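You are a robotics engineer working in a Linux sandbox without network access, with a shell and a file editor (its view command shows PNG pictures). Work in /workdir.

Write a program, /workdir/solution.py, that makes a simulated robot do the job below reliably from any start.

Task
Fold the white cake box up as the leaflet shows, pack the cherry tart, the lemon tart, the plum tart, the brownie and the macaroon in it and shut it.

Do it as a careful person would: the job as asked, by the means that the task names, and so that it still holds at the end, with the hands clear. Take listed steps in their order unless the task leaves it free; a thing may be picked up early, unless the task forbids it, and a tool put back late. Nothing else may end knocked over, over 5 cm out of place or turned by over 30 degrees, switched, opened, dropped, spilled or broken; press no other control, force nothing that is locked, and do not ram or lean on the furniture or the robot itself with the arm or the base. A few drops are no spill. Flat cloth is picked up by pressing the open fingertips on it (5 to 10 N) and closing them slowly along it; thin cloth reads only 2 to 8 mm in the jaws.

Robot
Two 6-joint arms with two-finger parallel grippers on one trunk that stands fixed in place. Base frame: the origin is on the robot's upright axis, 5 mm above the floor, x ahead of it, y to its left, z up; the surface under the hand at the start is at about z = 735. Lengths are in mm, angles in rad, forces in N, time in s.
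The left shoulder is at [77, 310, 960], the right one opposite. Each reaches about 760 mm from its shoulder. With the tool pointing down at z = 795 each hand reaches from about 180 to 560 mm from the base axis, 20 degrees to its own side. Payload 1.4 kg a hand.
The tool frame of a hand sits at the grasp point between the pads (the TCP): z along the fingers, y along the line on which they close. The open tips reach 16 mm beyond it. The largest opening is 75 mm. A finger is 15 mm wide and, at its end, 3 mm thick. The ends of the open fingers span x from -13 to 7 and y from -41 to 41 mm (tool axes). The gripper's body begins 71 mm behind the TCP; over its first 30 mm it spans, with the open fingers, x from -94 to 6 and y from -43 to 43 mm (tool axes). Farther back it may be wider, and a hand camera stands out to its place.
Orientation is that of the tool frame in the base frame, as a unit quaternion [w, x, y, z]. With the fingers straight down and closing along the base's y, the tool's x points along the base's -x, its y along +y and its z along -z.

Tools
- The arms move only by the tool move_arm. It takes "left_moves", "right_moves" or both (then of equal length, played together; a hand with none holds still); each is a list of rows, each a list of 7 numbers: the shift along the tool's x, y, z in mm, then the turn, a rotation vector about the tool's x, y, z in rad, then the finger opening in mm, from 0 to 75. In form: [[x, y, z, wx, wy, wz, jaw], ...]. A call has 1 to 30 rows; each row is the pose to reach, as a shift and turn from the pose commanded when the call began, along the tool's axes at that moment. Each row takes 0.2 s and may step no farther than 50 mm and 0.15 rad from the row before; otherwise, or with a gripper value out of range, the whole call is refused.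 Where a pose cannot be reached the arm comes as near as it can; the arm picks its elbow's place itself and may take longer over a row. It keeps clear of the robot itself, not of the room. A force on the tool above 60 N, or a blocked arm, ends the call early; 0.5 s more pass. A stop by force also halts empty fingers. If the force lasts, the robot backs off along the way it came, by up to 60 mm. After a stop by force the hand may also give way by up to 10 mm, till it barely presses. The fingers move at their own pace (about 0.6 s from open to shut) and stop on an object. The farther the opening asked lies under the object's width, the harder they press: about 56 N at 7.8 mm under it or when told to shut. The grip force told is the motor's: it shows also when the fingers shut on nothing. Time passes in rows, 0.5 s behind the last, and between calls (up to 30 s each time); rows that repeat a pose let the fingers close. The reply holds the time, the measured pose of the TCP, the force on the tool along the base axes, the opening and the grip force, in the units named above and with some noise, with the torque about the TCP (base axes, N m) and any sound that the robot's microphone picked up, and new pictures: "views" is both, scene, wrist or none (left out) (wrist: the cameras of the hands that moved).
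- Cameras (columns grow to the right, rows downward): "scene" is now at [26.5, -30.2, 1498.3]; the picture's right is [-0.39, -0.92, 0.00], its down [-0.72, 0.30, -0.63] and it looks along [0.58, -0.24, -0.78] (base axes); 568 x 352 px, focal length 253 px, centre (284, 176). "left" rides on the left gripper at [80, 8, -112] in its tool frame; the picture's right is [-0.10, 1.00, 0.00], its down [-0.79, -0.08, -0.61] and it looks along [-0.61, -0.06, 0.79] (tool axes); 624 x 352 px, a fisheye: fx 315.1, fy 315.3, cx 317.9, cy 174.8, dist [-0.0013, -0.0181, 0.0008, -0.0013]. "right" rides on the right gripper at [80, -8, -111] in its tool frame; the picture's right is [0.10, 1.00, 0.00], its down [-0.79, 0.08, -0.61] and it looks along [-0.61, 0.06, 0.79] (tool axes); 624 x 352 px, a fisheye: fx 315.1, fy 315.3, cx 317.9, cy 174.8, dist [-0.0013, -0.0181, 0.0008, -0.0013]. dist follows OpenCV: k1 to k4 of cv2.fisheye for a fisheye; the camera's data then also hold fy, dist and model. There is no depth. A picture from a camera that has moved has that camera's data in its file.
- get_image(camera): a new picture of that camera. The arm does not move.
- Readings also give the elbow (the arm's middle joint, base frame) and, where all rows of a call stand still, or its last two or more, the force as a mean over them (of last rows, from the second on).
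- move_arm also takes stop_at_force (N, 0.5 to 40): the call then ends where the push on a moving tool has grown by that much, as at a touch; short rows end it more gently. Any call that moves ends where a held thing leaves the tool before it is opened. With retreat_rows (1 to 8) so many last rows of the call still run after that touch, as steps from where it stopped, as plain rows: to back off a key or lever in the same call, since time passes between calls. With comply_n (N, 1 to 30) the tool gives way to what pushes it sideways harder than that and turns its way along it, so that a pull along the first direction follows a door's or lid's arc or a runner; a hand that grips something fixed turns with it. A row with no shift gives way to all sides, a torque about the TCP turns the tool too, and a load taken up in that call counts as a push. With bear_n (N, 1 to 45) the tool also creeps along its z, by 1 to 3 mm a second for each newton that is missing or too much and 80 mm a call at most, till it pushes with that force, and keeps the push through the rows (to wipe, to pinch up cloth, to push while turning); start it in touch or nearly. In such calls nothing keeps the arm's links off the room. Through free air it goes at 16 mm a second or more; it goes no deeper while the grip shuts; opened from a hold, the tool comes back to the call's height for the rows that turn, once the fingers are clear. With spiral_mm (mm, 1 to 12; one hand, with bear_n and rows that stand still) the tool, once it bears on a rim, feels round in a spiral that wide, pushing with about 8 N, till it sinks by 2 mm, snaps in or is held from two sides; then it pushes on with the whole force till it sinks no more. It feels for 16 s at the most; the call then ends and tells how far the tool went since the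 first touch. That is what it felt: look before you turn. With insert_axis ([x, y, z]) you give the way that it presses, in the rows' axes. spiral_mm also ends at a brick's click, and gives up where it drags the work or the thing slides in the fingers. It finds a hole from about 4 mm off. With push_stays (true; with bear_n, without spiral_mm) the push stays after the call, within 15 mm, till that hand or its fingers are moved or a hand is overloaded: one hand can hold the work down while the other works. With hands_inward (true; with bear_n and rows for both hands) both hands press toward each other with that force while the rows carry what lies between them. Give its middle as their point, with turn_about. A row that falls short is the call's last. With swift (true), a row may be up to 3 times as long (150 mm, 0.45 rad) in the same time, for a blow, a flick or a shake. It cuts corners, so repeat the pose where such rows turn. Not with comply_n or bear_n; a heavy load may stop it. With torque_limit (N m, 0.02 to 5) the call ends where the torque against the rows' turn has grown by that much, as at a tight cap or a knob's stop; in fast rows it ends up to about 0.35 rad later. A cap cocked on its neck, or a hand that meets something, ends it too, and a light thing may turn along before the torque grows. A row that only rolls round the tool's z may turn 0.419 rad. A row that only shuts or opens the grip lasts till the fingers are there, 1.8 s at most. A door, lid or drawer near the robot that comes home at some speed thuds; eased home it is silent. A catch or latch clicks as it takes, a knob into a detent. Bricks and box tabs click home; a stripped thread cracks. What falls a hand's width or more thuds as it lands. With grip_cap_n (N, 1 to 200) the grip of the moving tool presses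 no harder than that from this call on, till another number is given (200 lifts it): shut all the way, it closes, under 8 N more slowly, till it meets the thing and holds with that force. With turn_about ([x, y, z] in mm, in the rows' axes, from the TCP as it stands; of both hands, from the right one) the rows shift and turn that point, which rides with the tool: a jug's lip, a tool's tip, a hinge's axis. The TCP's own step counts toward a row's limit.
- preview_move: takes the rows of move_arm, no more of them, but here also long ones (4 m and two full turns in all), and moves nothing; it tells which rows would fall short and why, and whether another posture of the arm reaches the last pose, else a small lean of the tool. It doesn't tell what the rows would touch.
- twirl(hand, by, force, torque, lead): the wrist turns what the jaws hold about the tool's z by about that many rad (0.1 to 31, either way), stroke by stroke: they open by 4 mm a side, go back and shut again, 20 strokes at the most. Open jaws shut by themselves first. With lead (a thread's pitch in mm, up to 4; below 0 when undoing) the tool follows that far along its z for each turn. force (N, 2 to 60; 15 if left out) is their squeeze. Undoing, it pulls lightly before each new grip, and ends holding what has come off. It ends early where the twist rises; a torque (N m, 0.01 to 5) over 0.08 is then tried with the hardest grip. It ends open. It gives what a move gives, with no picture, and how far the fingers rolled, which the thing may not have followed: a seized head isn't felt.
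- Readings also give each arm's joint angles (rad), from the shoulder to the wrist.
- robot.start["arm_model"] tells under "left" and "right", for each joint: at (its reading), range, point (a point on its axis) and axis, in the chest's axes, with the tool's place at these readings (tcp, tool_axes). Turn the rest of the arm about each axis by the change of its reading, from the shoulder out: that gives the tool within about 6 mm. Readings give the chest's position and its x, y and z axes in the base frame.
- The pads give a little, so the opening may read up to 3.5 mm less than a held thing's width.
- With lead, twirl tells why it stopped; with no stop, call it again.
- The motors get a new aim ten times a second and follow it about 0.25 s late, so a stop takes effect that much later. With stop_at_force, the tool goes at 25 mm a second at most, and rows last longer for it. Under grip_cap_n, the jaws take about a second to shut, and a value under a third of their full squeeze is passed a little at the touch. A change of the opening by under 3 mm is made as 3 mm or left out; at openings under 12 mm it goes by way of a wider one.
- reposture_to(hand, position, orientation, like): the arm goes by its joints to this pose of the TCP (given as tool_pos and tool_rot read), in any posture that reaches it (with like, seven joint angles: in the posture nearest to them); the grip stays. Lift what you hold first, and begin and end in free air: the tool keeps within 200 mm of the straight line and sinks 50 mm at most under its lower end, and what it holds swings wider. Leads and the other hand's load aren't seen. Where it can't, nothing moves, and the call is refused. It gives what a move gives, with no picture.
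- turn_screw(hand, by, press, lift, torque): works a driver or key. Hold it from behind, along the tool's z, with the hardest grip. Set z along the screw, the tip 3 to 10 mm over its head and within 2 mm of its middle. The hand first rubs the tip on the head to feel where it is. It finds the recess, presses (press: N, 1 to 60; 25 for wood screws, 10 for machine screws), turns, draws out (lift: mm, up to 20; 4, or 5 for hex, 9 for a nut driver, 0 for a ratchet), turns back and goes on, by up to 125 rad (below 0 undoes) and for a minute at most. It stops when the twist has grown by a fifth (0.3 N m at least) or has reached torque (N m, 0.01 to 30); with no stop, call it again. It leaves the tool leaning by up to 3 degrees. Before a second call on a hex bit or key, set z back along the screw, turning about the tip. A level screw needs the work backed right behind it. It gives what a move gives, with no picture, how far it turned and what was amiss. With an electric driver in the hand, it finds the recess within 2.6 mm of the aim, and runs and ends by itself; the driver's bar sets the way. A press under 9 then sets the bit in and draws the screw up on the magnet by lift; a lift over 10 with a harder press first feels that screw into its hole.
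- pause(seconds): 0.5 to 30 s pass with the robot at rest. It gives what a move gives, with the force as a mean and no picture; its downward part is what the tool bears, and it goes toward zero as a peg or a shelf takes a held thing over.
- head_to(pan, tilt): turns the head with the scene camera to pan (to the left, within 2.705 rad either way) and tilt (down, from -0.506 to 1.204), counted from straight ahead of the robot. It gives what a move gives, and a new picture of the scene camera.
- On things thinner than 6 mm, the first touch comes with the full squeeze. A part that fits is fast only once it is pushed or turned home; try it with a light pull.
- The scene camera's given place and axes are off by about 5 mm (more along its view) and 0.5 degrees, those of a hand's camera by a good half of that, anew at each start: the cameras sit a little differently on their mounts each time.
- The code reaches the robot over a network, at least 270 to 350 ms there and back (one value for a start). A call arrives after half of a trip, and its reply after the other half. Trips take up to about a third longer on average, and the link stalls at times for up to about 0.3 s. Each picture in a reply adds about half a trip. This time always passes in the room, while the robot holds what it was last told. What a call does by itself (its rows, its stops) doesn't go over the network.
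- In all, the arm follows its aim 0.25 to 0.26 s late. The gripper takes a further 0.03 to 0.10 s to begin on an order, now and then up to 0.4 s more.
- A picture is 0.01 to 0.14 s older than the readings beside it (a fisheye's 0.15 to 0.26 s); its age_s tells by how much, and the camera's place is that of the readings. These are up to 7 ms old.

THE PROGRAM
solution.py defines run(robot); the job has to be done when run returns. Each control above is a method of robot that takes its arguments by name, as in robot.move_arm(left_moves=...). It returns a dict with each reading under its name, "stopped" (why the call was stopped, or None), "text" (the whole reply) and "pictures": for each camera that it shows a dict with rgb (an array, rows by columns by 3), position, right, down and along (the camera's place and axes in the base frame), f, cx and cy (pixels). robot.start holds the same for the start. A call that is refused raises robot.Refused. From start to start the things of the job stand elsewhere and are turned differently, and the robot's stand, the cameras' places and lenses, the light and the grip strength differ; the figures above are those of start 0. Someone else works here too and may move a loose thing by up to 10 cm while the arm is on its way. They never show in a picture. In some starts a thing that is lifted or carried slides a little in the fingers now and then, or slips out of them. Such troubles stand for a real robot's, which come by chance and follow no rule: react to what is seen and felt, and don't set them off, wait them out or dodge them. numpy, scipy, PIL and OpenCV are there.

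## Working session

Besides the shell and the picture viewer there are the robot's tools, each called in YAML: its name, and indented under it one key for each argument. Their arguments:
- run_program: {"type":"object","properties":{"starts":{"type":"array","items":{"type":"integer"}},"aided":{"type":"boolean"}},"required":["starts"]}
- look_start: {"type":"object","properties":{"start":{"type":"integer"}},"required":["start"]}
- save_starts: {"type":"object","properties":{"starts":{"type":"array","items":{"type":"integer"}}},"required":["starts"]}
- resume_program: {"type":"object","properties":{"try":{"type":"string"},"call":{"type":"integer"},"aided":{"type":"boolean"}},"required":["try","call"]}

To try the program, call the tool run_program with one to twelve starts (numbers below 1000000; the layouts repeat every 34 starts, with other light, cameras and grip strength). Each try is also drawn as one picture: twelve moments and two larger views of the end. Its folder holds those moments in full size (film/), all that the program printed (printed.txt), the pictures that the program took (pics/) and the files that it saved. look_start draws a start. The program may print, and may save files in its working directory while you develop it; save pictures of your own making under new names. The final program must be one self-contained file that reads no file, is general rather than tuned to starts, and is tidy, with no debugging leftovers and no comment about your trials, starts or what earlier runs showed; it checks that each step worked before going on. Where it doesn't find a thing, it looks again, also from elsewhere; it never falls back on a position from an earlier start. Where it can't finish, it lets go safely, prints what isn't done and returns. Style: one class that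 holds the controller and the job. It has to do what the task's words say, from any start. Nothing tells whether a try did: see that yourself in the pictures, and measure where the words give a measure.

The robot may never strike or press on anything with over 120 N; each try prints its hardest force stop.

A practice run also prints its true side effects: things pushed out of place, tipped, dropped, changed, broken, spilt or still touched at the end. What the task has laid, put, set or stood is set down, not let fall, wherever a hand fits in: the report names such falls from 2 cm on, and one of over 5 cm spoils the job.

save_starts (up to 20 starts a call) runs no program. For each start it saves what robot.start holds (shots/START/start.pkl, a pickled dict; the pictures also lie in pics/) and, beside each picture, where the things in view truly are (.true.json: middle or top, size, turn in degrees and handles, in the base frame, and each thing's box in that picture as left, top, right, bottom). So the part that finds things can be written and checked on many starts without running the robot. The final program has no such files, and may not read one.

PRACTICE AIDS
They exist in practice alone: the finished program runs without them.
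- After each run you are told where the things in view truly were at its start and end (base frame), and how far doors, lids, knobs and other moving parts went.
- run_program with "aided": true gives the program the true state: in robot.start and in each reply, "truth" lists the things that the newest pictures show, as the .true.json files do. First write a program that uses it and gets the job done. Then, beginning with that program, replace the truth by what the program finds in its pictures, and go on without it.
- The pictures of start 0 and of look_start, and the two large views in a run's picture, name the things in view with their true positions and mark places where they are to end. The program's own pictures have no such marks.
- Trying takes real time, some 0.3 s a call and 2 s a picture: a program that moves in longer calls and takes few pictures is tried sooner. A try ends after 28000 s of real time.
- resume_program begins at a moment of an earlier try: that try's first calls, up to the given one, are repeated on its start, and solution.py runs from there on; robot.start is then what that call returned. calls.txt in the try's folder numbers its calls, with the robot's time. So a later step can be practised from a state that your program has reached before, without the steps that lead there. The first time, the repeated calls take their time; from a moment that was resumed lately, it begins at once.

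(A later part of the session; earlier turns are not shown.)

```bash
cd /workdir && sed -n 28,42p runs/055_start24/calls.txt | cut -c1-150; cat dev/logs.py dev/ov.py; python3 - <<'P'
import sys; sys.path[:0]=['/workdir','/workdir/dev']
import pickle
L=pickle.load(open('/workdir/runs/055_start24/log.pkl','rb'))
for k,r,e in L[26:42]:
    print(e['n'],e['tag'],len(e['args'].get('left_moves',[])),len(e['args'].get('right_moves',[])),r['left_ft_force'],r['right_ft_force'],r['right_gripper_width'])
P
```

```text
28 117.5 s move_arm
29 124.9 s move_arm
30 126.7 s move_arm
31 130.0 s move_arm
32 134.3 s move_arm
33 141.2 s move_arm
34 145.5 s move_arm
35 148.8 s move_arm
36 155.3 s move_arm
37 159.5 s move_arm
38 162.8 s move_arm
39 169.3 s move_arm
40 173.6 s move_arm
41 178.5 s move_arm
42 180.6 s move_arm
import sys,pickle,glob,copy; sys.path.insert(0,'/workdir'); sys.path.insert(0,'/workdir/dev')
import numpy as np, cv2
from PIL import Image
def load(run): return pickle.load(open(f'/workdir/runs/{run}/log.pkl','rb'))
def runs(pat): return sorted(p.split('/')[-2] for p in glob.glob(f'/workdir/runs/{pat}/log.pkl'))
def sheet(ims,cols,out='/tmp/a.png',k=1,labels=None):
    ims=[cv2.resize(np.ascontiguousarray(i if i.ndim==3 else np.dstack([i]*3)).astype(np.uint8),(int(ims[0].shape[1]*k),int(ims[0].shape[0]*k)),interpolation=cv2.INTER_AREA if k<=1 else cv2.INTER_CUBIC) for i in ims]
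    for i,l in zip(ims,labels or []): cv2.putText(i,str(l),(3,14),0,.5,(255,255,0),1)
    while len(ims)%cols: ims.append(ims[0]*0)
    Image.fromarray(np.vstack([np.hstack(ims[i:i+cols]) for i in range(0,len(ims),cols)])).save(out)
"""ov.py cols scale run:cam:call ... : pictures with the filter's overlay (state after the call's look); cam in capitals: no overlay"""
import sys; sys.path.insert(0,'/workdir/dev')
from logs import *
import solution as S
class R: pass
def at(L,n,after=True):
    rb=R(); rb.start=L[0][1]; st=S.__dict__.pop('STATE',None); s=S.Dev(rb); by={e['n']:(r,e) for _,r,e in L if e}
    s.__dict__.update(copy.deepcopy(by[n+1][1]['pre'])); s.goal={h:S.Way(*g) for h,g in s.goal.items()}; r,e=by[n]
    if not after: s.x,s.P,_,s.mount=copy.deepcopy(e['see'])
    s.log=[('',r,{})]
    return s,r,e
if __name__=='__main__':
    ims=[];lab=[];C={}; k=float(sys.argv[2])
    for a in sys.argv[3:]:
        run,c,ns=a.split(':'); run=runs(run.replace('_','_start'))[0]; L=C.setdefault(run,None) or load(run); C[run]=L
        for n in map(int,ns.split(',')):
            s,r,e=at(L,n)
            for cc,p in r['pictures'].items():
                if cc[0] in c.lower():
                    im=s.overlay(cc,p) if cc[0] in c else cv2.resize(p['rgb'],None,fx=2,fy=2,interpolation=cv2.INTER_CUBIC)
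                    if cc=='scene':
                        u,v=(2*S.project(p,S.apply(S.inverse(s.camera(cc,p)),S.apply(s.box(),[0,30,0])))).astype(int); u=np.clip(u,240,896); v=np.clip(v,135,569); im=im[v-135:v+135,u-240:u+240]
                    ims.append(cv2.resize(im,(int(624*k),int(352*k)),interpolation=cv2.INTER_AREA)); lab.append(f'{run[9:]} {cc[0]}{n}')
    sheet(ims,int(sys.argv[1]),'/tmp/a.png',1,lab)
26 fold_ear/calibrate/park 0 24 [0.1, -0.1, 0.4] [2.0, -2.7, 0.7] 75.0
27 attempt/fold_ear/calibrate 24 0 [0.5, -0.4, 0.9] [2.2, -1.2, 1.4] 75.0
28 attempt/fold_ear/calibrate 20 0 [3.3, -2.2, -0.4] [1.2, -0.5, 1.2] 75.0
29 fold_ear/hold_down/hover 30 0 [-10.5, 3.3, 0.5] [1.2, -2.8, 0.9] 75.0
30 fold_ear/hold_down/hover 5 0 [-0.7, -0.8, 1.0] [2.8, -1.8, 0.9] 75.0
31 attempt/fold_ear/hold_down 10 0 [1.9, -2.1, 25.6] [2.1, -2.9, 1.3] 75.0
32 attempt/fold_ear/hover 0 17 [1.9, -1.4, 25.8] [1.1, -1.1, -0.9] 11.5
33 work/attempt/fold_ear 0 26 [1.8, -0.9, 28.0] [-4.0, -0.9, 0.6] 8.4
34 work/attempt/fold_ear 0 17 [-0.5, -0.6, 25.3] [0.2, 0.6, -0.6] 75.0
35 attempt/fold_ear/hover 0 7 [0.0, -0.7, 26.5] [-0.3, 0.0, 0.0] 11.8
36 work/attempt/fold_ear 0 26 [1.0, -1.6, 26.3] [-3.8, -1.6, -0.2] 6.4
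37 work/attempt/fold_ear 0 17 [0.1, -1.6, 26.0] [3.6, 1.3, -0.6] 75.0
38 attempt/fold_ear/hover 0 7 [-0.3, -1.0, 25.8] [0.3, -0.6, -1.1] 11.5
39 work/attempt/fold_ear 0 26 [-0.3, -2.5, 25.3] [-2.3, -8.6, 3.4] 9.8
40 work/attempt/fold_ear 0 17 [-0.7, -0.9, 25.1] [1.7, 1.2, 0.2] 75.0
41 let_go/lift_off/park 0 15 [0.1, -0.1, 25.4] [1.3, 0.5, 0.6] 75.0
```

```bash
cd /workdir && cat > dev/e_ear.py <<'P'
def exp(s):
    name,st='bearR',Stance('right',1,0,20)
    above,sweep,away=s.ear_ways(name,st)
    for k,w in enumerate([[above,sweep[0]],sweep[1:4],sweep[4:7],sweep[7:9],sweep[9:11],sweep[11:13]]):
        r=s.move(right=w,speed=60,hold=1,grip=10,views='both')
        T=inverse(s.box())@s.tool('right'); j=s.reading['right_gripper_width']/2+1.2
        s.say(k,apply(T,TIP+[[0,j,0],[0,-j,0]]).round().tolist(),s.truth[name]['now'],s.truth['sideR']['now'],s.reading['right_ft_force'],s.truth['white cake box']['centre'])
P
dev/mk.sh dev/e_ear.py runs/055_start24 32
```

```text
(no output)
```

resume_program:
  try: "055_start24"
  call: 32
  aided: true

```text
start 24: the program ran to its end; ended at 147 s after 6 calls; force stops 0; side effects: cake box front is still touched; cake box right back ear is still touched; picture: runs/056_start24/film.png
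truly, at the start (base frame, mm): white cake box middle [458.0, -119.0, 751.0], turned 168.0 degrees; cherry tart middle [326.0, 176.0, 773.0], turned -88.0 degrees; white cake box inside top [458.0, -120.0, 753.0], turned 168.0 degrees; lemon tart middle [324.0, 256.0, 773.0], turned -51.0 degrees; plum tart middle [322.0, 336.0, 773.0], turned -14.0 degrees; brownie middle [400.0, 214.0, 774.0], turned -80.0 degrees; macaroon middle [398.0, 304.0, 774.0], turned -88.0 degrees; cooling board middle [361.0, 257.0, 756.0], turned 2.0 degrees; white cake box right front ear middle [367.0, 12.0, 751.0], turned to 0.0 degrees (shut 90.0, open 0.0); white cake box right side middle [344.0, -94.0, 751.0], turned to 0.0 degrees (shut 90.0, open 0.0); white cake box right back ear middle [322.0, -198.0, 751.0], turned to 0.0 degrees (shut 90.0, open 0.0); white cake box front wall middle [481.0, -14.0, 751.0], turned to -0.0 degrees (shut 90.0, open 0.0); white cake box wall top middle [486.0, 10.0, 751.0], turned to -0.0 degrees (shut 90.0, open 0.0); white cake box inner wall middle [490.0, 33.0, 751.0], turned to 0.0 degrees (shut 90.0, open 0.0); white cake box back wall middle [436.0, -223.0, 751.0], turned to -0.0 degrees (shut 90.0, open 0.0); white cake box right lid wing middle [309.0, -303.0, 751.0], turned to 0.0 degrees (shut 90.0, open 0.0)
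truly, at the end (base frame, mm): white cake box middle [452.0, -117.0, 753.0], turned 168.0 degrees; cherry tart middle [326.0, 176.0, 773.0], turned -88.0 degrees; white cake box inside top [452.0, -119.0, 754.0], turned 168.0 degrees; lemon tart middle [324.0, 256.0, 773.0], turned -51.0 degrees; plum tart middle [322.0, 336.0, 773.0], turned -14.0 degrees; brownie middle [400.0, 214.0, 774.0], turned -80.0 degrees; macaroon middle [398.0, 304.0, 774.0], turned -88.0 degrees; white cake box wall top middle [480.0, 11.0, 751.0], turned to 0.4 degrees (shut 90.0, open 0.0); white cake box front wall middle [475.0, -12.0, 751.0], turned to 0.8 degrees (shut 90.0, open 0.0); white cake box right back ear middle [348.0, -202.0, 771.0], turned to 18.4 degrees (shut 90.0, open 0.0); white cake box inner wall middle [485.0, 34.0, 752.0], turned to 0.0 degrees (shut 90.0, open 0.0); white cake box right front ear middle [387.0, 9.0, 771.0], turned to -0.7 degrees (shut 90.0, open 0.0); white cake box left front ear middle [575.0, -33.0, 771.0], turned to -3.3 degrees (shut 90.0, open 0.0); white cake box right lid wing middle [301.0, -301.0, 751.0], turned to 0.0 degrees (shut 90.0, open 0.0); white cake box back wall middle [429.0, -222.0, 753.0], turned to -4.3 degrees (shut 90.0, open 0.0); white cake box right side middle [364.0, -97.0, 772.0], turned to 107.5 degrees (shut 90.0, open 0.0)
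truly, parts that move: white cake box right front ear turns from 90 (shut) to 0 (open) degrees: 0 at the start, -16.3 to 0.1 on the way, -0.7 at the end; white cake box right side turns from 90 (shut) to 0 (open) degrees: 0 at the start, 0 to 141.9 on the way, 107.5 at the end; white cake box right back ear turns from 90 (shut) to 0 (open) degrees: 0 at the start, -16.2 to 20.1 on the way, 18.4 at the end; white cake box front wall turns from 90 (shut) to 0 (open) degrees: -0 at the start, -0.1 to 1 on the way, 0.8 at the end; white cake box wall top turns from 90 (shut) to 0 (open) degrees: -0 at the start, -0 to 0.4 on the way, 0.4 at the end; white cake box inner wall turns from 90 (shut) to 0 (open) degrees: 0 at the start, 0 to 0 on the way, 0 at the end; white cake box back wall turns from 90 (shut) to 0 (open) degrees: -0 at the start, -5.5 to 0.1 on the way, -4.3 at the end; white cake box right lid wing turns from 90 (shut) to 0 (open) degrees: 0 at the start, 0 to 0 on the way, 0 at the end
```

```bash
cd /workdir && cat runs/056_start24/notes.txt; rm -f /tmp/*.png; python3 dev/ov.py 3 .75 056_24:R:33,34,35,36,37,38
```

```text
 33 0 [[138.0, 120.0, 14.0], [124.0, 120.0, 14.0]] -0.7 77.7 [-1.4, -0.2, 0.6] [452.0, -117.0, 751.0]
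 34 1 [[121.0, 120.0, 16.0], [107.0, 120.0, 16.0]] 4.7 78.5 [-4.0, 1.0, 1.4] [452.0, -117.0, 751.0]
 35 2 [[130.0, 119.0, 17.0], [89.0, 119.0, 15.0]] 20.0 97.2 [-4.6, -1.0, 2.9] [452.0, -117.0, 751.0]
 36 3 [[133.0, 116.0, 19.0], [84.0, 118.0, 16.0]] 20.1 107.3 [-6.6, -4.0, 7.1] [452.0, -117.0, 753.0]
 37 4 [[132.0, 113.0, 18.0], [85.0, 116.0, 15.0]] 20.0 109.3 [-5.9, -7.8, 7.0] [452.0, -117.0, 753.0]
 38 5 [[127.0, 104.0, 15.0], [92.0, 106.0, 13.0]] 18.4 107.5 [-5.5, -6.9, 2.5] [452.0, -117.0, 753.0]
 38 END t 147 cpu 1
```

View /tmp/a.png

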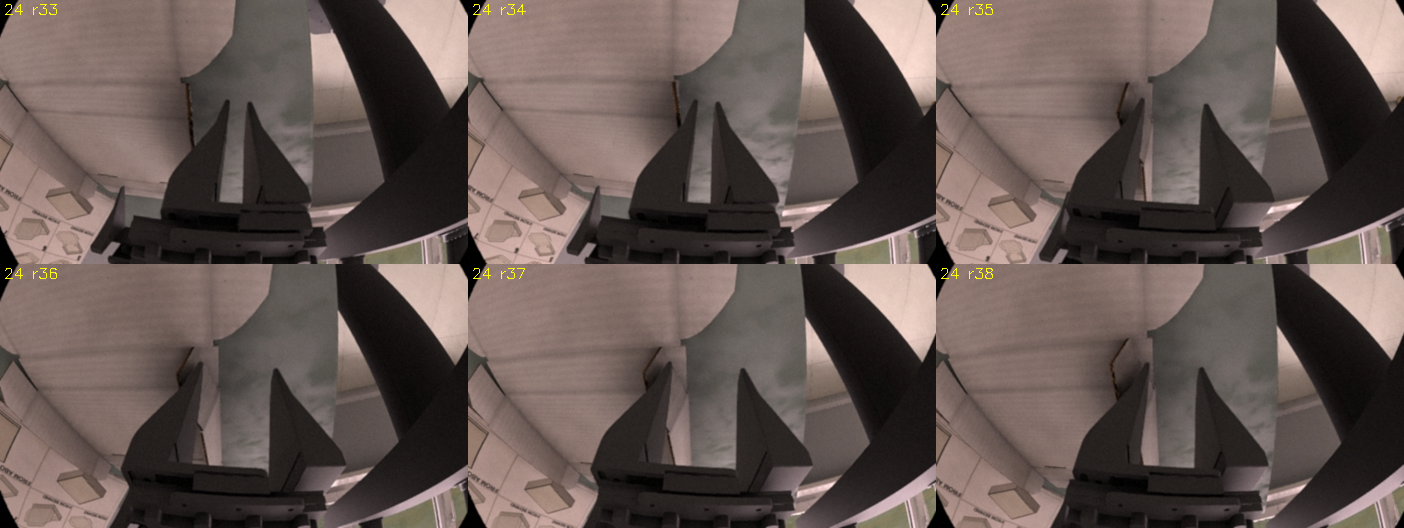

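```bash
cd /workdir && cat > dev/e_ear.py <<'P'
def exp(s):
    name,st='bearR',Stance('right',1,0,20)
    frame,sense=s.crease('sideR'),-1; flare=8.5
    def at(inner,outer,beyond,tilt=0,height=12): return s.astride(frame,st._replace(along=sense*(83.2+beyond)),inner,tilt,inner+outer,height)
    path=[(-17-flare,29+flare,46),(2-flare,10+flare,46),(8,10+flare,43),(16,10+flare,39),(28,10+flare,24),(33,9+flare,5),(28,4,-18),(6.5,1.5,-28)]
    s.move(right=[at(*path[0],0,62),at(*path[0])],speed=60)
    for k in range(1,len(path)):
        r=s.move(right=[at(*p) for p in finer(path[k-1:k+1],3)],speed=60,hold=1,grip=10,views='wrist')
        T=inverse(s.box())@s.tool('right'); j=s.reading['right_gripper_width']/2+1.2
        s.say(k,apply(T,TIP+[[0,j,0],[0,-j,0]]).round().tolist(),s.truth[name]['now'],s.truth['sideR']['now'],s.reading['right_ft_force'],s.truth['white cake box']['centre'],np.degrees(T[:3,2]).round())
P
dev/mk.sh dev/e_ear.py runs/055_start24 32
```

```text
(no output)
```

resume_program:
  try: "055_start24"
  call: 32
  aided: true

```text
start 24: the program ran to its end; ended at 151 s after 8 calls; force stops 0; side effects: cake box front is still touched; cake box right side is still touched; cake box right back ear is still touched; picture: runs/057_start24/film.png
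truly, at the start (base frame, mm): white cake box middle [458.0, -119.0, 751.0], turned 168.0 degrees; cherry tart middle [326.0, 176.0, 773.0], turned -88.0 degrees; white cake box inside top [458.0, -120.0, 753.0], turned 168.0 degrees; lemon tart middle [324.0, 256.0, 773.0], turned -51.0 degrees; plum tart middle [322.0, 336.0, 773.0], turned -14.0 degrees; brownie middle [400.0, 214.0, 774.0], turned -80.0 degrees; macaroon middle [398.0, 304.0, 774.0], turned -88.0 degrees; cooling board middle [361.0, 257.0, 756.0], turned 2.0 degrees; white cake box right front ear middle [367.0, 12.0, 751.0], turned to 0.0 degrees (shut 90.0, open 0.0); white cake box right side middle [344.0, -94.0, 751.0], turned to 0.0 degrees (shut 90.0, open 0.0); white cake box right back ear middle [322.0, -198.0, 751.0], turned to 0.0 degrees (shut 90.0, open 0.0); white cake box front wall middle [481.0, -14.0, 751.0], turned to -0.0 degrees (shut 90.0, open 0.0); white cake box wall top middle [486.0, 10.0, 751.0], turned to -0.0 degrees (shut 90.0, open 0.0); white cake box inner wall middle [490.0, 33.0, 751.0], turned to 0.0 degrees (shut 90.0, open 0.0); white cake box back wall middle [436.0, -223.0, 751.0], turned to -0.0 degrees (shut 90.0, open 0.0); white cake box right lid wing middle [309.0, -303.0, 751.0], turned to 0.0 degrees (shut 90.0, open 0.0)
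truly, at the end (base frame, mm): white cake box middle [452.0, -117.0, 751.0], turned 168.0 degrees; cherry tart middle [326.0, 176.0, 773.0], turned -88.0 degrees; white cake box inside top [452.0, -119.0, 753.0], turned 168.0 degrees; lemon tart middle [324.0, 256.0, 773.0], turned -51.0 degrees; brownie middle [400.0, 214.0, 774.0], turned -80.0 degrees; white cake box right back ear middle [347.0, -156.0, 772.0], turned to 169.4 degrees (shut 90.0, open 0.0); white cake box wall top middle [480.0, 11.0, 751.0], turned to 0.4 degrees (shut 90.0, open 0.0); white cake box front wall middle [475.0, -12.0, 751.0], turned to -0.1 degrees (shut 90.0, open 0.0); white cake box inner wall middle [485.0, 34.0, 752.0], turned to 0.0 degrees (shut 90.0, open 0.0); white cake box right side middle [356.0, -96.0, 772.0], turned to 84.8 degrees (shut 90.0, open 0.0); white cake box right front ear middle [379.0, 10.0, 772.0], turned to -0.7 degrees (shut 90.0, open 0.0); white cake box left front ear middle [575.0, -33.0, 771.0], turned to -3.3 degrees (shut 90.0, open 0.0); white cake box back wall middle [429.0, -222.0, 751.0], turned to -0.0 degrees (shut 90.0, open 0.0); white cake box right lid wing middle [301.0, -301.0, 751.0], turned to 0.0 degrees (shut 90.0, open 0.0); white cake box left side middle [550.0, -139.0, 772.0], turned to 78.6 degrees (shut 90.0, open 0.0); white cake box lid middle [407.0, -322.0, 751.0], turned to 0.0 degrees (shut 90.0, open 0.0)
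truly, parts that move: white cake box right front ear turns from 90 (shut) to 0 (open) degrees: 0 at the start, -0.7 to 0 on the way, -0.7 at the end; white cake box right side turns from 90 (shut) to 0 (open) degrees: 0 at the start, 0 to 90.1 on the way, 84.8 at the end; white cake box right back ear turns from 90 (shut) to 0 (open) degrees: 0 at the start, -0.7 to 169.4 on the way, 169.4 at the end; white cake box front wall turns from 90 (shut) to 0 (open) degrees: -0 at the start, -0.1 to -0 on the way, -0.1 at the end; white cake box wall top turns from 90 (shut) to 0 (open) degrees: -0 at the start, -0 to 0.4 on the way, 0.4 at the end; white cake box inner wall turns from 90 (shut) to 0 (open) degrees: 0 at the start, 0 to 0 on the way, 0 at the end; white cake box back wall turns from 90 (shut) to 0 (open) degrees: -0 at the start, -0 to -0 on the way, -0 at the end; white cake box right lid wing turns from 90 (shut) to 0 (open) degrees: 0 at the start, 0 to 0 on the way, 0 at the end
```

```bash
cd /workdir && cat runs/057_start24/notes.txt
```

```text
 34 1 [[119.0, 131.0, 16.0], [105.0, 131.0, 15.0]] 5.1 77.7 [0.0, 0.4, 1.0] [452.0, -117.0, 751.0] [  1. -19. -54.]
 35 2 [[122.0, 130.0, 17.0], [94.0, 130.0, 16.0]] 16.6 84.8 [-3.3, -2.5, 1.2] [452.0, -117.0, 751.0] [  1. -19. -54.]
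 36 3 [[121.0, 126.0, 16.0], [84.0, 127.0, 16.0]] 28.9 89.3 [-3.2, -0.2, 1.4] [452.0, -117.0, 751.0] [  1. -19. -54.]
 37 4 [[117.0, 113.0, 16.0], [68.0, 113.0, 16.0]] 60.3 90.1 [-3.2, -1.7, 1.1] [452.0, -117.0, 751.0] [  0. -18. -54.]
 38 5 [[114.0, 92.0, 17.0], [61.0, 93.0, 17.0]] 94.3 88.9 [-1.1, -2.2, 1.2] [452.0, -117.0, 751.0] [ -0. -19. -54.]
 39 6 [[105.0, 70.0, 16.0], [69.0, 70.0, 16.0]] 131.1 83.2 [-0.2, -1.2, 1.3] [452.0, -117.0, 751.0] [  0. -19. -54.]
 40 7 [[105.0, 59.0, 15.0], [86.0, 59.0, 15.0]] 161.8 81.2 [1.9, -1.4, -0.1] [452.0, -117.0, 751.0] [ -0. -19. -54.]
 40 END t 151 cpu 1
```

```bash
cd /workdir && python3 - <<'P'
f='dev/p4_fold.py'; s=open(f).read()
s=s.replace("""        pinch = 6.5 if name.startswith('bear') else 22.5
        path = finer([(-17 - flare, 29 + flare, 36), (2 - flare, 10 + flare, 36), (20, 10 + flare, 30), (33, 9 + flare, 5),
                      (28, 4, -18), (pinch, 1.5, -28)], 3)""","""        pinch, end = 6.5 if name.startswith('bear') else 22.5, 52 - .3 * stance.pitch
        path = finer([(-17 - flare, 29 + flare, end), (2 - flare, 10 + flare, end), (16, 10 + flare, end - 6),
                      (28, 10 + flare, end - 21), (33, 9 + flare, 5), (28, 4, -18), (pinch, 1.5, -28)], 3)""")
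s=s.replace("[0], (20, 10, 30, 0)), room)","[0], (20, 30, 10)), room)")
s=s.replace("*sweep[::5], above]","*sweep[::6], above]")
open(f,'w').write(s)
P
dev/mk.sh; rm -f /tmp/*.png; python3 dev/ov.py 3 .8 055_18:lrs:87 055_24:lrs:62,74
```

```text
(no output)
```

View /tmp/a.png

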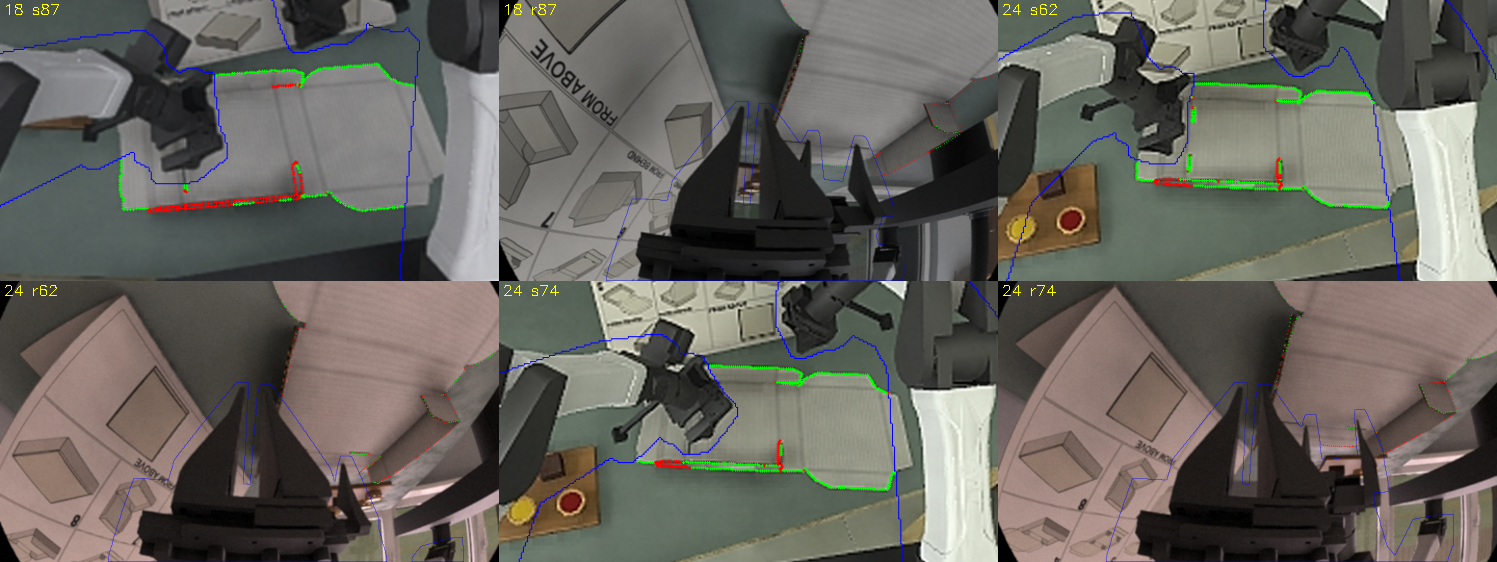

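```bash
cd /workdir && cat > dev/tips.py <<'P'
"""tips.py RUN hand crease from to: fingertips (out, up, along) from a crease after each call"""
import sys; sys.path.insert(0,'/workdir/dev')
from ov import *
run,h,cr,a,b=sys.argv[1:6]; L=load(runs(run.replace('_','_start'))[0])
for n in range(int(a),int(b)+1):
    s,r,e=at(L,n)
    if h+'_moves' not in e['args'] and not r.get('truth'): continue
    F=S.inverse(s.crease(cr)); T=F@s.tool(h); G=F@s.goal[h].pose; w=r[h+'_gripper_width']; j=w/2+1.2; g=s.goal[h].jaw/2+1.2
    f=lambda T,j: sorted(S.apply(T,S.TIP+[[0,j,0],[0,-j,0]])[:,1:].round().astype(int).tolist())
    tl=lambda T: round(np.degrees(np.arctan2(T[1,2],-T[2,2])))
    print(n,e['tag'].split('/')[-1],f(T,j),tl(T),'goal',f(G,g),tl(G),'F',(F[:3,:3]@r[h+'_ft_force']).round(),'w',w,'g',r[h+'_grasp_force'],{k:round(s.truth[k]['now']) for k in sys.argv[6:] if s.tt.get(k)==n} or '')
P
python3 dev/tips.py 055_24 left front 120 127 front top inner; echo; python3 dev/tips.py 055_24 left front 136 141 front top inner; echo;  python3 dev/tips.py 055_16 left front 108 111 front top inner; echo;  python3 dev/tips.py 055_16 left front 120 127 front top inner; python3 dev/jt.py 055_16 110 3
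```

```text
120 roll_over [[21, 106], [65, 42]] -56 goal [[21, 105], [64, 41]] -56 F [-5.  2.  1.] w 75.0 g 0.1 {'front': 79, 'top': 69, 'inner': 3}
121 roll_over [[-33, 57], [12, -5]] -54 goal [[-36, 65], [8, 1]] -56 F [-1.  1. 22.] w 74.2 g 0.0 {'front': 78, 'top': 72, 'inner': 4}
122 roll_over [[-44, 13], [6, -4]] -18 goal [[-14, 6], [7, 0]] -15 F [-0. -2. 21.] w 51.0 g 12.9 {'front': 80, 'top': 93, 'inner': 16}
123 roll_over [[-43, 12], [6, -4]] -18 goal [[-14, 6], [7, 0]] -15 F [-0. -2. 22.] w 48.7 g 8.6 {'front': 79, 'top': 93, 'inner': 15}
124 park [[-42, 12], [6, -4]] -18 goal [[-14, 6], [7, 0]] -15 F [ 0. -2. 22.] w 48.4 g 7.6 {'front': 78, 'top': 93, 'inner': 16}
125 roll_over [[-43, 14], [6, 12]] -2 goal [[-20, 8], [0, 8]] 0 F [-3.  3.  0.] w 46.5 g 14.8 {'front': 77, 'top': 94, 'inner': 13}
126 roll_over [[-39, 11], [10, 9]] -2 goal [[-6, 9], [-4, 9]] 0 F [ 0. -1.  1.] w 45.9 g 56.1 {'front': 78, 'top': 93, 'inner': 16}
127 roll_over [[-31, 68], [17, 68]] 0 goal [[-26, 71], [16, 71]] 0 F [ 5. -6. -1.] w 45.9 g 56.5 {'front': 72, 'top': 92, 'inner': 14}

136 roll_over [[19, 106], [62, 42]] -56 goal [[19, 105], [63, 41]] -56 F [-2.  1.  2.] w 75.0 g 0.1 {'front': 80, 'top': 68, 'inner': 4}
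137 roll_over [[-34, 57], [11, -5]] -54 goal [[-36, 65], [8, 1]] -56 F [-1.  1. 21.] w 73.9 g 0.0 {'front': 80, 'top': 69, 'inner': 6}
138 roll_over [[-37, 29], [5, 13]] -21 goal [[-14, 6], [7, 0]] -15 F [-0.  3. 27.] w 42.3 g 13.7 {'front': 85, 'top': 83, 'inner': 27}
139 roll_over [[-36, 28], [5, 12]] -20 goal [[-14, 6], [7, 0]] -15 F [-0.  3. 26.] w 41.7 g 9.7 {'front': 84, 'top': 82, 'inner': 32}
140 park [[-25, 5], [3, -4]] -17 goal [[-14, 6], [7, 0]] -15 F [-2.  2. 21.] w 26.6 g 6.4 {'front': 91, 'top': 52, 'inner': 103}
141 roll_over [[-20, 5], [-2, 1]] -12 goal [[-21, 5], [-1, 1]] -12 F [ 1. -1. -1.] w 16.5 g 46.7 {'front': 88, 'top': 77, 'inner': 92}

108 roll_over [[22, 104], [65, 40]] -56 goal [[21, 105], [64, 41]] -56 F [-1.  1.  0.] w 74.9 g 0.1 {'front': 80, 'top': 69, 'inner': 3}
109 roll_over [[-33, 59], [12, -3]] -54 goal [[-36, 65], [8, 1]] -56 F [-2.  2. 24.] w 73.4 g 0.0 {'front': 80, 'top': 70, 'inner': 4}
110 roll_over [[-21, 11], [5, 3]] -18 goal [[-19, 10], [2, 4]] -18 F [ 4. -3.  3.] w 24.7 g 1.4 {'front': 88, 'top': 93, 'inner': 64}
111 lift_off [[-36, 18], [7, 3]] -19 goal [[-30, 14], [13, 0]] -18 F [ 4. -2.  2.] w 42.5 g 0.2 {'front': 86, 'top': 86, 'inner': 47}

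120 roll_over [[22, 106], [65, 42]] -56 goal [[21, 105], [64, 41]] -56 F [-0. -0.  1.] w 74.9 g 0.2 {'front': 84, 'top': 58, 'inner': 33}
121 roll_over [[-32, 58], [12, -3]] -54 goal [[-36, 65], [8, 1]] -56 F [-3.  2. 23.] w 73.4 g 0.1 {'front': 84, 'top': 58, 'inner': 33}
122 roll_over [[-19, 7], [6, 0]] -17 goal [[-14, 6], [7, 0]] -15 F [-3.  4. 23.] w 23.0 g 8.1 {'front': 88, 'top': 93, 'inner': 66}
123 roll_over [[-18, 7], [6, 0]] -17 goal [[-14, 6], [7, 0]] -15 F [-2.  4. 24.] w 23.0 g 7.9 {'front': 88, 'top': 93, 'inner': 66}
124 park [[-18, 7], [6, 0]] -17 goal [[-14, 6], [7, 0]] -15 F [-1.  2. 24.] w 22.6 g 15.1 {'front': 88, 'top': 93, 'inner': 66}
125 roll_over [[-27, 11], [-1, 11]] -1 goal [[-20, 9], [0, 9]] 0 F [0. 1. 1.] w 23.8 g 15.3 {'front': 88, 'top': 92, 'inner': 68}
126 roll_over [[-24, 15], [-8, 14]] -3 goal [[-6, 10], [-4, 10]] 0 F [ 3. -3.  0.] w 13.2 g 54.1 {'front': 89, 'top': 72, 'inner': 102}
127 roll_over [[-28, 68], [14, 68]] 0 goal [[-28, 72], [14, 72]] 0 F [ 1. -3. -0.] w 39.8 g 0.1 {'front': 51, 'top': 68, 'inner': 48}
1 [0.25 1.07 1.72 0.15 1.04 0.72] [421.  96. 672.] 75
4 [0.28 1.06 1.61 0.34 1.15 0.66] [427.  97. 680.] 67
7 [0.32 1.09 1.51 0.48 1.25 0.64] [425.  99. 677.] 57
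10 [0.35 1.12 1.39 0.61 1.34 0.64] [429.  97. 680.] 47
13 [0.38 1.17 1.28 0.73 1.41 0.65] [435.  95. 682.] 37
16 [0.4  1.22 1.14 0.85 1.48 0.68] [442.  91. 683.] 27
19 [0.41 1.25 1.08 0.9  1.51 0.69] [444.  91. 683.] 20
22 [0.41 1.24 1.09 0.89 1.51 0.69] [445.  91. 685.] 20
read [0.4  1.1  1.04 0.93 1.32 0.7 ] [473.3, 51.2, 768.3] F [4.4, -2.1, 2.5] M [0.05, -0.07, 0.04] w 24.7 offs [ 0.03 -0.01  0.02 -0.1  -0.01 -0.02]
t: 531.6
left_tool_pos: [473.3, 51.2, 768.3]
left_tool_rot: [-0.035, -0.147, 0.98, -0.126]
left_ft_force: [4.4, -2.1, 2.5]
left_moment: [0.05, -0.07, 0.04]
left_gripper_width: 24.7
left_grasp_force: 1.4
left_joint angles: [0.398, 1.101, 0.0, 1.037, 0.93, 1.318, 0.705]
left_elbow: [296.1, 201.0, 1079
```

```bash
cd /workdir && rm -f /tmp/*.png; python3 dev/ov.py 3 .75 055_24:L:120,136,127 055_16:L:108,120,127
```

```text
(no output)
```

View /tmp/a.png

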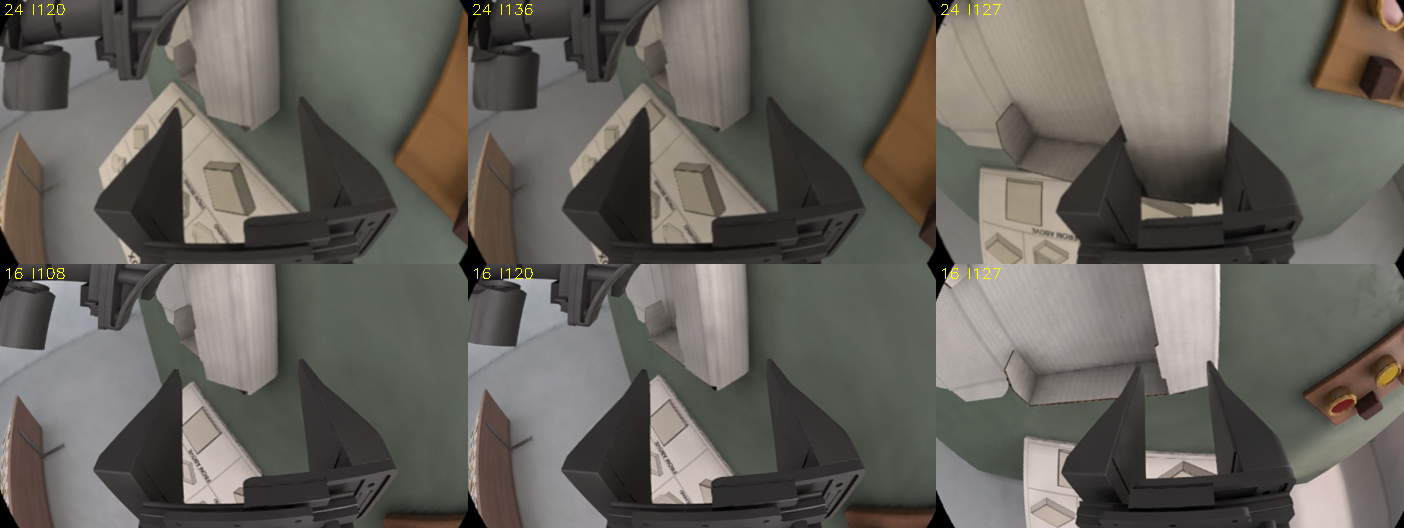

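```bash
cd /workdir && python3 dev/tips.py 055_24 right back 190 195 back lid flap bearR bearL; python3 - <<'P'
import sys; sys.path[:0]=['/workdir','/workdir/dev']
from logs import *
for run in runs('04[0-9]*'):
    try: L=load(run)
    except Exception as e: continue
    last=None
    for i,(k,r,e) in enumerate(L):
        t={x['name'].replace('white cake box ',''):x.get('now') for x in (r or {}).get('truth',[])}
        v=tuple(None if t.get(k) is None else round(t.get(k)) for k in('back wall','lid'))
        if v!=last and None not in v: print(run[:3],i,v,end='; '); last=v
P
ls runs/055_start24/film | head -20; rm -f /tmp/*.png; python3 dev/ov.py 3 .75 055_24:RS:192,195 055_24:R:165,167
```

```text
190 hover [[237, 237], [313, 238]] 0 goal [[240, 237], [316, 238]] 0 F [-1.  1. -0.] w 75.0 g 0.1 {'back': 0, 'lid': 0, 'bearR': 88, 'bearL': 89}
191 hold_down [[237, 237], [313, 238]] 0 goal [[240, 237], [316, 238]] 0 F [-0.  0.  1.] w 75.0 g 0.0 {'back': 0, 'lid': 0, 'bearR': 88, 'bearL': 89}
192 hover [[246, 63], [247, 61]] -50 goal [[244, 62], [246, 61]] -50 F [ 1. -2.  0.] w 0.0 g 43.2 {'back': 0, 'flap': 60, 'bearR': 88, 'bearL': 89}
193 raise_back [[97, 161], [99, 160]] -49 goal [[91, 158], [93, 157]] -50 F [-1.  5.  3.] w 0.0 g 43.5 {'back': 6, 'lid': 64, 'flap': 60, 'bearL': 89}
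194 raise_back [[146, 134], [147, 132]] -51 goal [[140, 124], [142, 122]] -50 F [3. 0. 3.] w 0.0 g 43.6 {'back': 0, 'lid': 47, 'flap': 85, 'bearL': 89}
195 raise_back [[249, 77], [250, 76]] -50 goal [[246, 77], [248, 76]] -50 F [-1.  0.  0.] w 0.0 g 44.0 {'back': 0, 'flap': 60, 'bearR': 88, 'bearL': 89}
040 1 (0, 0); 041 8 (61, 3); 041 9 (89, 0); 042 2 (35, 0); 043 5 (91, 22); 043 6 (91, 45); 043 7 (91, 46); 043 9 (91, 45); 043 12 (91, 74); 043 13 (87, 94); 043 14 (86, 78); 044 5 (91, 41); 044 6 (91, 61); 044 7 (91, 69); 044 8 (91, 70); 044 12 (90, 87); 044 13 (91, 92); 044 14 (81, 66); 045 0 (0, 0); 045 21 (50, 9); 045 22 (28, 2); 045 28 (12, -2); 045 65 (7, -3); 045 67 (0, 0); 045 75 (3, 0); 046 5 (62, 3); 046 6 (91, 0); 046 9 (36, 0); 046 47 (82, 4); 046 48 (91, 40); 046 49 (91, 41); 046 50 (91, 39); 046 52 (91, 40); 046 56 (58, 22); 047 0 (91, 40); 047 1 (91, 41); 047 3 (91, 63); 047 4 (83, 71); 047 5 (84, 76); 047 6 (83, 67); 047 9 (52, 41); 048 4 (86, 5); 048 5 (91, 46); 048 6 (91, 48); 048 7 (91, 47); 048 9 (87, 76); 048 10 (86, 83); 048 11 (89, 79); 048 12 (90, 82); 048 13 (91, 87); 048 14 (90, 82); 049 0 (87, 76); 049 1 (85, 77); 049 2 (86, 84); 049 3 (88, 85); 049 5 (87, 95); 00_0s.png
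01_82s.png
02_195s.png
03_406s.png
04_492s.png
05_583s.png
06_678s.png
07_722s.png
08_779s.png
09_820s.png
10_880s.png
11_919s.png
```

View /tmp/a.png

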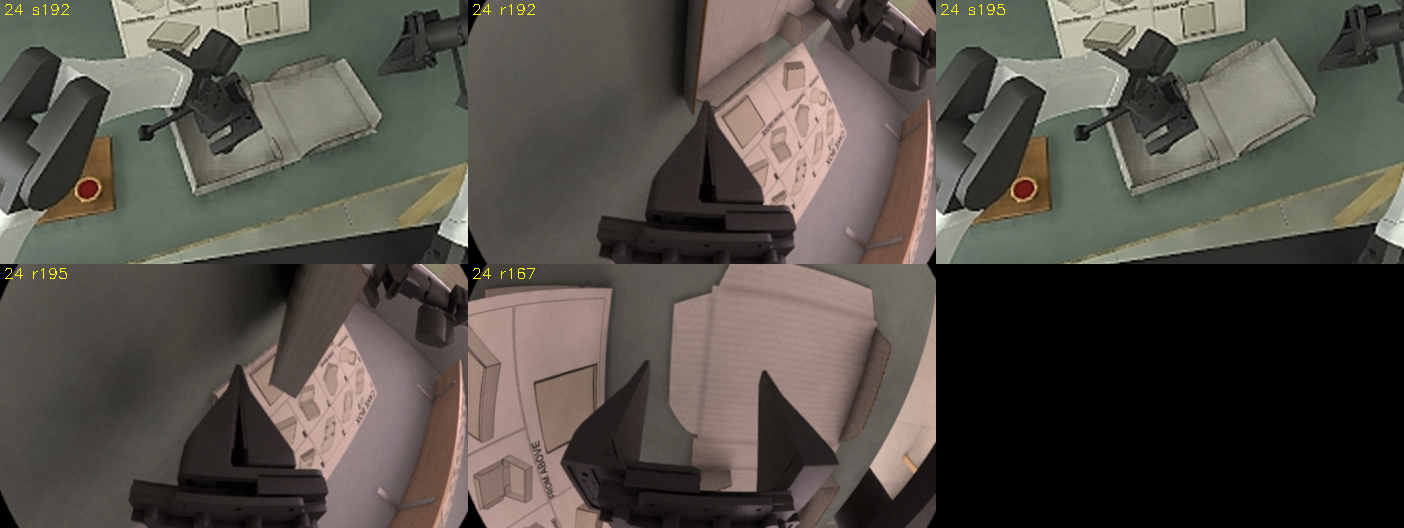

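```bash
cd /workdir && python3 dev/tips.py 055_24 right wingL 161 177 wingL; python3 - <<'P'
import sys; sys.path[:0]=['/workdir','/workdir/dev']
from ov import *
L=load('055_start24')
for n in [153,154,155,162,163,164,165,168,169,170,171,174,175,176]:
    s,r,e=at(L,n); F=S.inverse(s.crease('wingL' if n>160 else 'wingR')); T=F@s.tool('right'); G=F@s.goal['right'].pose
    print(n,(F[:3,:3]@r['right_moment']*1000).round(),r['right_ft_force'][2],np.degrees(np.arcsin(T[2,1])).round(1),np.degrees(np.arcsin(G[2,1])).round(1),s.joints('right'))
P
cat > dev/t_drag.py <<'P'
import sys; sys.path[:0]=['/workdir','/workdir/dev']
import fake, solution as S, numpy as np, os
os.chdir('/tmp')
f=fake.Fake(int(sys.argv[1])); s=f.Dev(f); s.survey(); print(s.x[S.PLACE]*[1,1,57.3]); x0=s.x.copy()
for dx in range(60,-121,-30):
    row=[]
    for dy in range(90,-181,-30):
        s.x=x0.copy(); p=s.x[S.PLACE]+[dx,dy,0]; fr,fl,_=s.footing(p[None]); s.x[S.PLACE]=p
        row.append(f"{max(-9,s.flap_stance('sideR')[0]):3.0f},{max(-9,s.flap_stance('sideL')[0]):3.0f}{'*' if min(fr[0],fl[0])>15 else ' '}")
    print(f'{dx:4d}',' '.join(row))
P
python3 dev/t_drag.py 22
```

```text
161 hover [[-40, 65], [38, 65]] 0 goal [[-39, 62], [38, 62]] 0 F [ 1.  2. -0.] w 74.8 g 0.1 {'wingL': 0}
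162 bend [[-36, 1], [40, -2]] -3 goal [[-37, 4], [41, 0]] -3 F [-0. -5. 27.] w 73.9 g 0.0 {'wingL': 0}
163 balance [[-37, 0], [40, -3]] -2 goal [[-37, 4], [41, 1]] -2 F [-1.  1. 28.] w 75.0 g 1.4 {'wingL': 0}
164 balance [[-37, 0], [41, -3]] -2 goal [[-37, 4], [41, 1]] -3 F [-1. -8. 28.] w 75.0 g 0.7 {'wingL': 0}
165 balance [[-37, 0], [40, -3]] -2 goal [[-37, 4], [41, 1]] -3 F [-0.  2. 27.] w 75.0 g 0.5 {'wingL': 0}
166 bend [[-46, -6], [-12, 12]] 29 goal [[-30, 9], [3, 30]] 32 F [-1. -0. 26.] w 35.8 g 0.1 {'wingL': 0}
167 unbend [[-37, 71], [40, 71]] 0 goal [[-37, 69], [41, 69]] 0 F [-0. -3. -1.] w 75.0 g 0.1 {'wingL': 0}
168 bend [[-35, 1], [41, -3]] -3 goal [[-37, 4], [41, 0]] -3 F [-1. -9. 26.] w 74.2 g 0.1 {'wingL': 0}
169 balance [[-36, 0], [41, -2]] -2 goal [[-37, 4], [41, 1]] -2 F [-1.  1. 27.] w 75.0 g 0.1 {'wingL': 0}
170 balance [[-35, 0], [42, -3]] -2 goal [[-37, 4], [41, 1]] -3 F [-0. -8. 27.] w 75.0 g 0.1 {'wingL': 0}
171 balance [[-36, 0], [41, -2]] -2 goal [[-37, 4], [41, 1]] -2 F [-1.  1. 26.] w 75.0 g 0.4 {'wingL': 0}
172 bend [[-45, -6], [-10, 13]] 29 goal [[-30, 9], [3, 30]] 32 F [-0. -1. 25.] w 37.2 g 0.0 {'wingL': 5}
173 unbend [[-38, 67], [40, 66]] 0 goal [[-37, 69], [40, 69]] 0 F [ 0. -2. -1.] w 75.0 g 0.1 {'wingL': 5}
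174 bend [[-38, 0], [39, -3]] -3 goal [[-37, 4], [41, 0]] -3 F [ -0. -12.  27.] w 74.2 g 0.0 {'wingL': 5}
175 balance [[-38, 0], [39, -2]] -2 goal [[-37, 4], [41, 1]] -2 F [-0. -1. 28.] w 75.0 g 0.2 {'wingL': 5}
176 balance [[-37, 0], [40, -3]] -2 goal [[-37, 4], [41, 1]] -2 F [ 0. -7. 27.] w 75.0 g 0.4 {'wingL': 5}
177 bend [[-41, -6], [1, 19]] 31 goal [[-30, 9], [2, 29]] 32 F [-1. -0. 24.] w 47.0 g 8.9 {'wingL': 65}
153 [ 40.  43. -70.] 0.5 0.2 0.0 [ 0.   0.3  2.1  0.7  1.6 -1.7]
154 [-34. -13. -50.] -0.6 0.2 -0.0 [ 0.   0.3  2.1  0.7  1.6 -1.7]
155 [-441.   42.  -50.] 25.3 -0.2 -3.0 [ 0.   0.5  2.3  0.5  1.6 -1.7]
162 [591.  24. 360.] 26.7 2.2 3.0 [ 0.2  1.2  0.9  1.1  1.8 -1.5]
163 [-900.   19. -201.] 28.5 2.0 2.4 [ 0.2  1.2  0.9  1.1  1.8 -1.5]
164 [594.  -8. 290.] 28.5 2.2 2.7 [ 0.2  1.2  0.9  1.1  1.8 -1.6]
165 [-1011.   -17.  -141.] 27.0 1.9 2.5 [ 0.2  1.2  0.9  1.1  1.8 -1.6]
168 [733. -29. 471.] 26.3 2.3 3.0 [ 0.2  1.2  0.9  1.1  1.8 -1.5]
169 [-914.  -41. -151.] 27.2 1.8 2.2 [ 0.2  1.2  0.9  1.1  1.8 -1.6]
170 [416.  66. 340.] 27.3 2.2 2.6 [ 0.2  1.2  0.9  1.1  1.8 -1.6]
171 [-912.   10. -111.] 26.4 1.7 2.4 [ 0.2  1.2  0.9  1.1  1.8 -1.6]
174 [1024.  -58.  301.] 27.5 2.4 3.0 [ 0.2  1.2  0.9  1.1  1.8 -1.5]
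175 [-901.   59. -141.] 27.7 1.4 2.0 [ 0.2  1.2  1.   1.1  1.8 -1.6]
176 [178. 102. 180.] 27.3 2.1 2.3 [ 0.2  1.2  0.9  1.1  1.8 -1.6]
[456.   54.8 165.4]
  60  -9, -9   -9, -9   -3, -9   -4, -9   -4, -9   -4, -9   -5, -9   -3, -9   -9, -9   -9, -9*
  30  -9, -9   -1, -9   -0, -9   -1, -9   -1, -9   -2, -9   -3, -5   -2, -1   -9, -1   -3, -2 
   0  18, -9   18, -9    8, -9   -1, -9   -4, -9   -0, -0   -2, -8   -7, -2   -7, -3   -7, -1 
 -30  10, 18   14,  7   11, -9    6, -9   -1, -9   -2, -2   -4, -7   -4, -8   -4, -0   -9, -1 
 -60  -2, 21   -1, 20   -4, 20   -3, 20   -5, 15   -0, -1   -1, -9   -1, -9   -0, -0   -3, -3 
 -90  -6, 21   -1, 21   -1, 21   -2, 22   -1, 19   -2, 18   -0, 12   -9, -1   -9, -1   -2, -1 
-120  -0, 20   -0, 20   -0, 22   -0, 18   -6,  9   -6,  2   -6, -0   -6, -0   -9, -1   -4, -2 
```

```bash
cd /workdir && cat dev/tab.py; rm -f /tmp/*.png; python3 dev/tab.py 22 16 18
```

```text
"""tab.py N... : table maps for layouts (fake survey)"""
import sys; sys.path.insert(0,'/workdir/dev')
from logs import *
import fake, solution as S
ims=[]
for a in sys.argv[1:]:
    f=fake.Fake(int(a)); s=fake.FDev(f); s.survey()
    v=s.views(fake.scene_reply(int(a))['pictures'])[0]
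    rgb,shown=s.from_above(v,S.GRID,s.x[2]); im=cv2.resize(rgb.astype(np.uint8),None,fx=2,fy=2,interpolation=cv2.INTER_CUBIC)
    for m,c in((s.table>0,(0,255,0)),(s.free>0,(255,0,0))):
        cs,_=cv2.findContours(cv2.resize(m.astype(np.uint8),None,fx=2,fy=2),cv2.RETR_LIST,cv2.CHAIN_APPROX_NONE); cv2.drawContours(im,cs,-1,c,1)
    ims.append(im[::-1,::-1][100:,:])
sheet(ims,2,labels=sys.argv[1:],k=.8)
```

View /tmp/a.png

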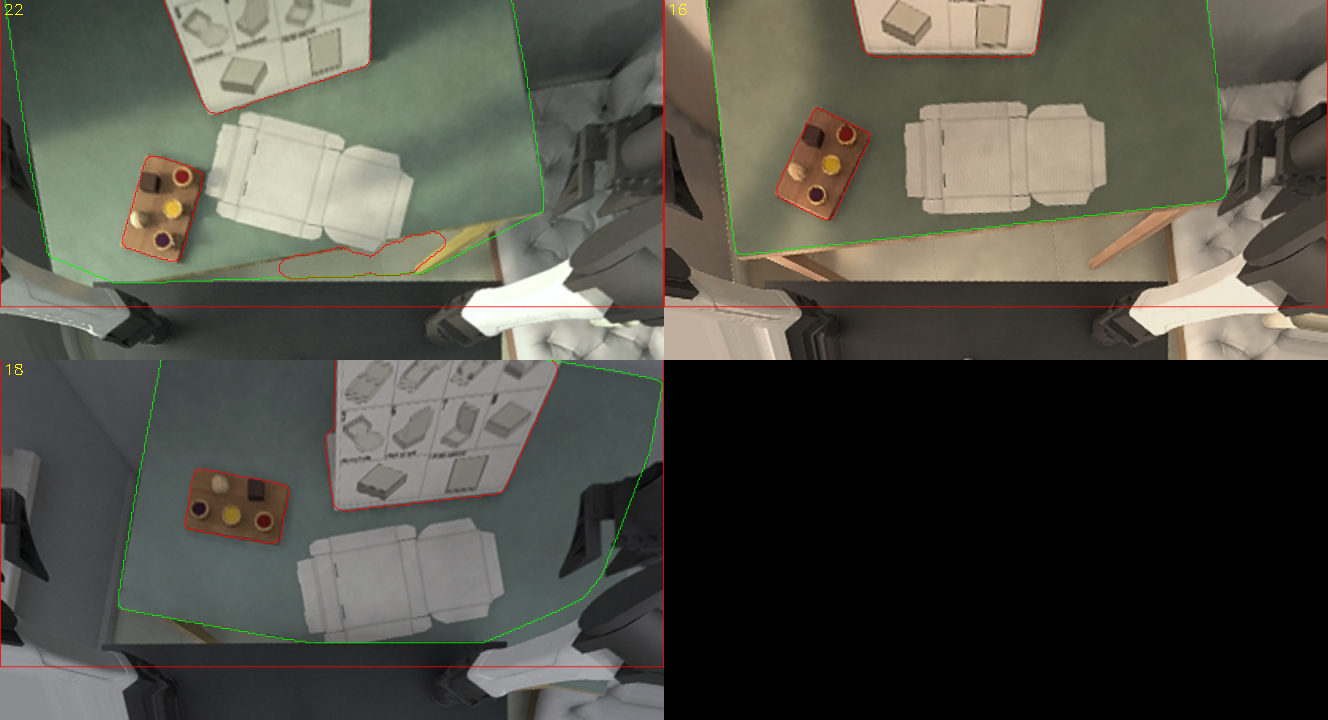

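```bash
cd /workdir && python3 - <<'P'
f='dev/p3_survey.py'; s=open(f).read()
s=s.replace("""        greenness = green - .7 * red - .3 * blue
        bare = opened((greenness > .5 * np.percentile(greenness[grown(blank, 8) & ~blank & shown], 65)) & shown, 2)
        bare &= largest_patch(grown(bare, 2) | blank)
        top = convex(bare)
        board = convex(largest_patch(opened((red - green > .15) & top, 2)))
        if not board.any():
            raise Trouble('the pastry board is not to be seen')
""","""        greenness = green - .7 * red - .3 * blue
        greenness /= np.percentile(greenness[grown(blank, 8) & ~blank & shown], 65)
        bare = opened((greenness > .5) & shown, 2)
        bare &= largest_patch(grown(bare, 2) | blank)
        top = convex(bare)
        board = convex(largest_patch(opened((red - green > .15) & top, 2)))
        if not board.any():
            raise Trouble('the pastry board is not to be seen')
        top &= beyond_edge(np.clip(greenness - .65, -.25, .25) * (top & shown & ~blank & ~grown(board, 3)))
""")
open(f,'w').write(s)
f='dev/p0_head.py'; s=open(f).read()
s=s.replace('''def blank_panels():''','''def beyond_edge(score):
    """The cells beyond the straight line that cuts the most negative score off the near side of the grid."""
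    def cut(degrees):
        steps = ((GRID @ polar(1, degrees) + 900) / CELL).astype(int)
        total = np.cumsum(np.bincount(steps.ravel(), score.ravel()))
        return total.min(), steps > total.argmin()

    return min(map(cut, range(-50, 51)), key=lambda option: option[0])[1]


def blank_panels():''')
open(f,'w').write(s)
f='dev/tab.py'; s=open(f).read()
s=s.replace("im[::-1,::-1][100:,:]","im[::-1,::-1][170:490,20:-60]").replace("sheet(ims,2,labels=sys.argv[1:],k=.8)","sheet(ims,4,labels=sys.argv[1:],k=.48)")
open(f,'w').write(s)
P
dev/mk.sh; rm -f /tmp/*.png; python3 dev/tab.py $(seq 0 18) 20 21 22 24
```

```text
(no output)
```

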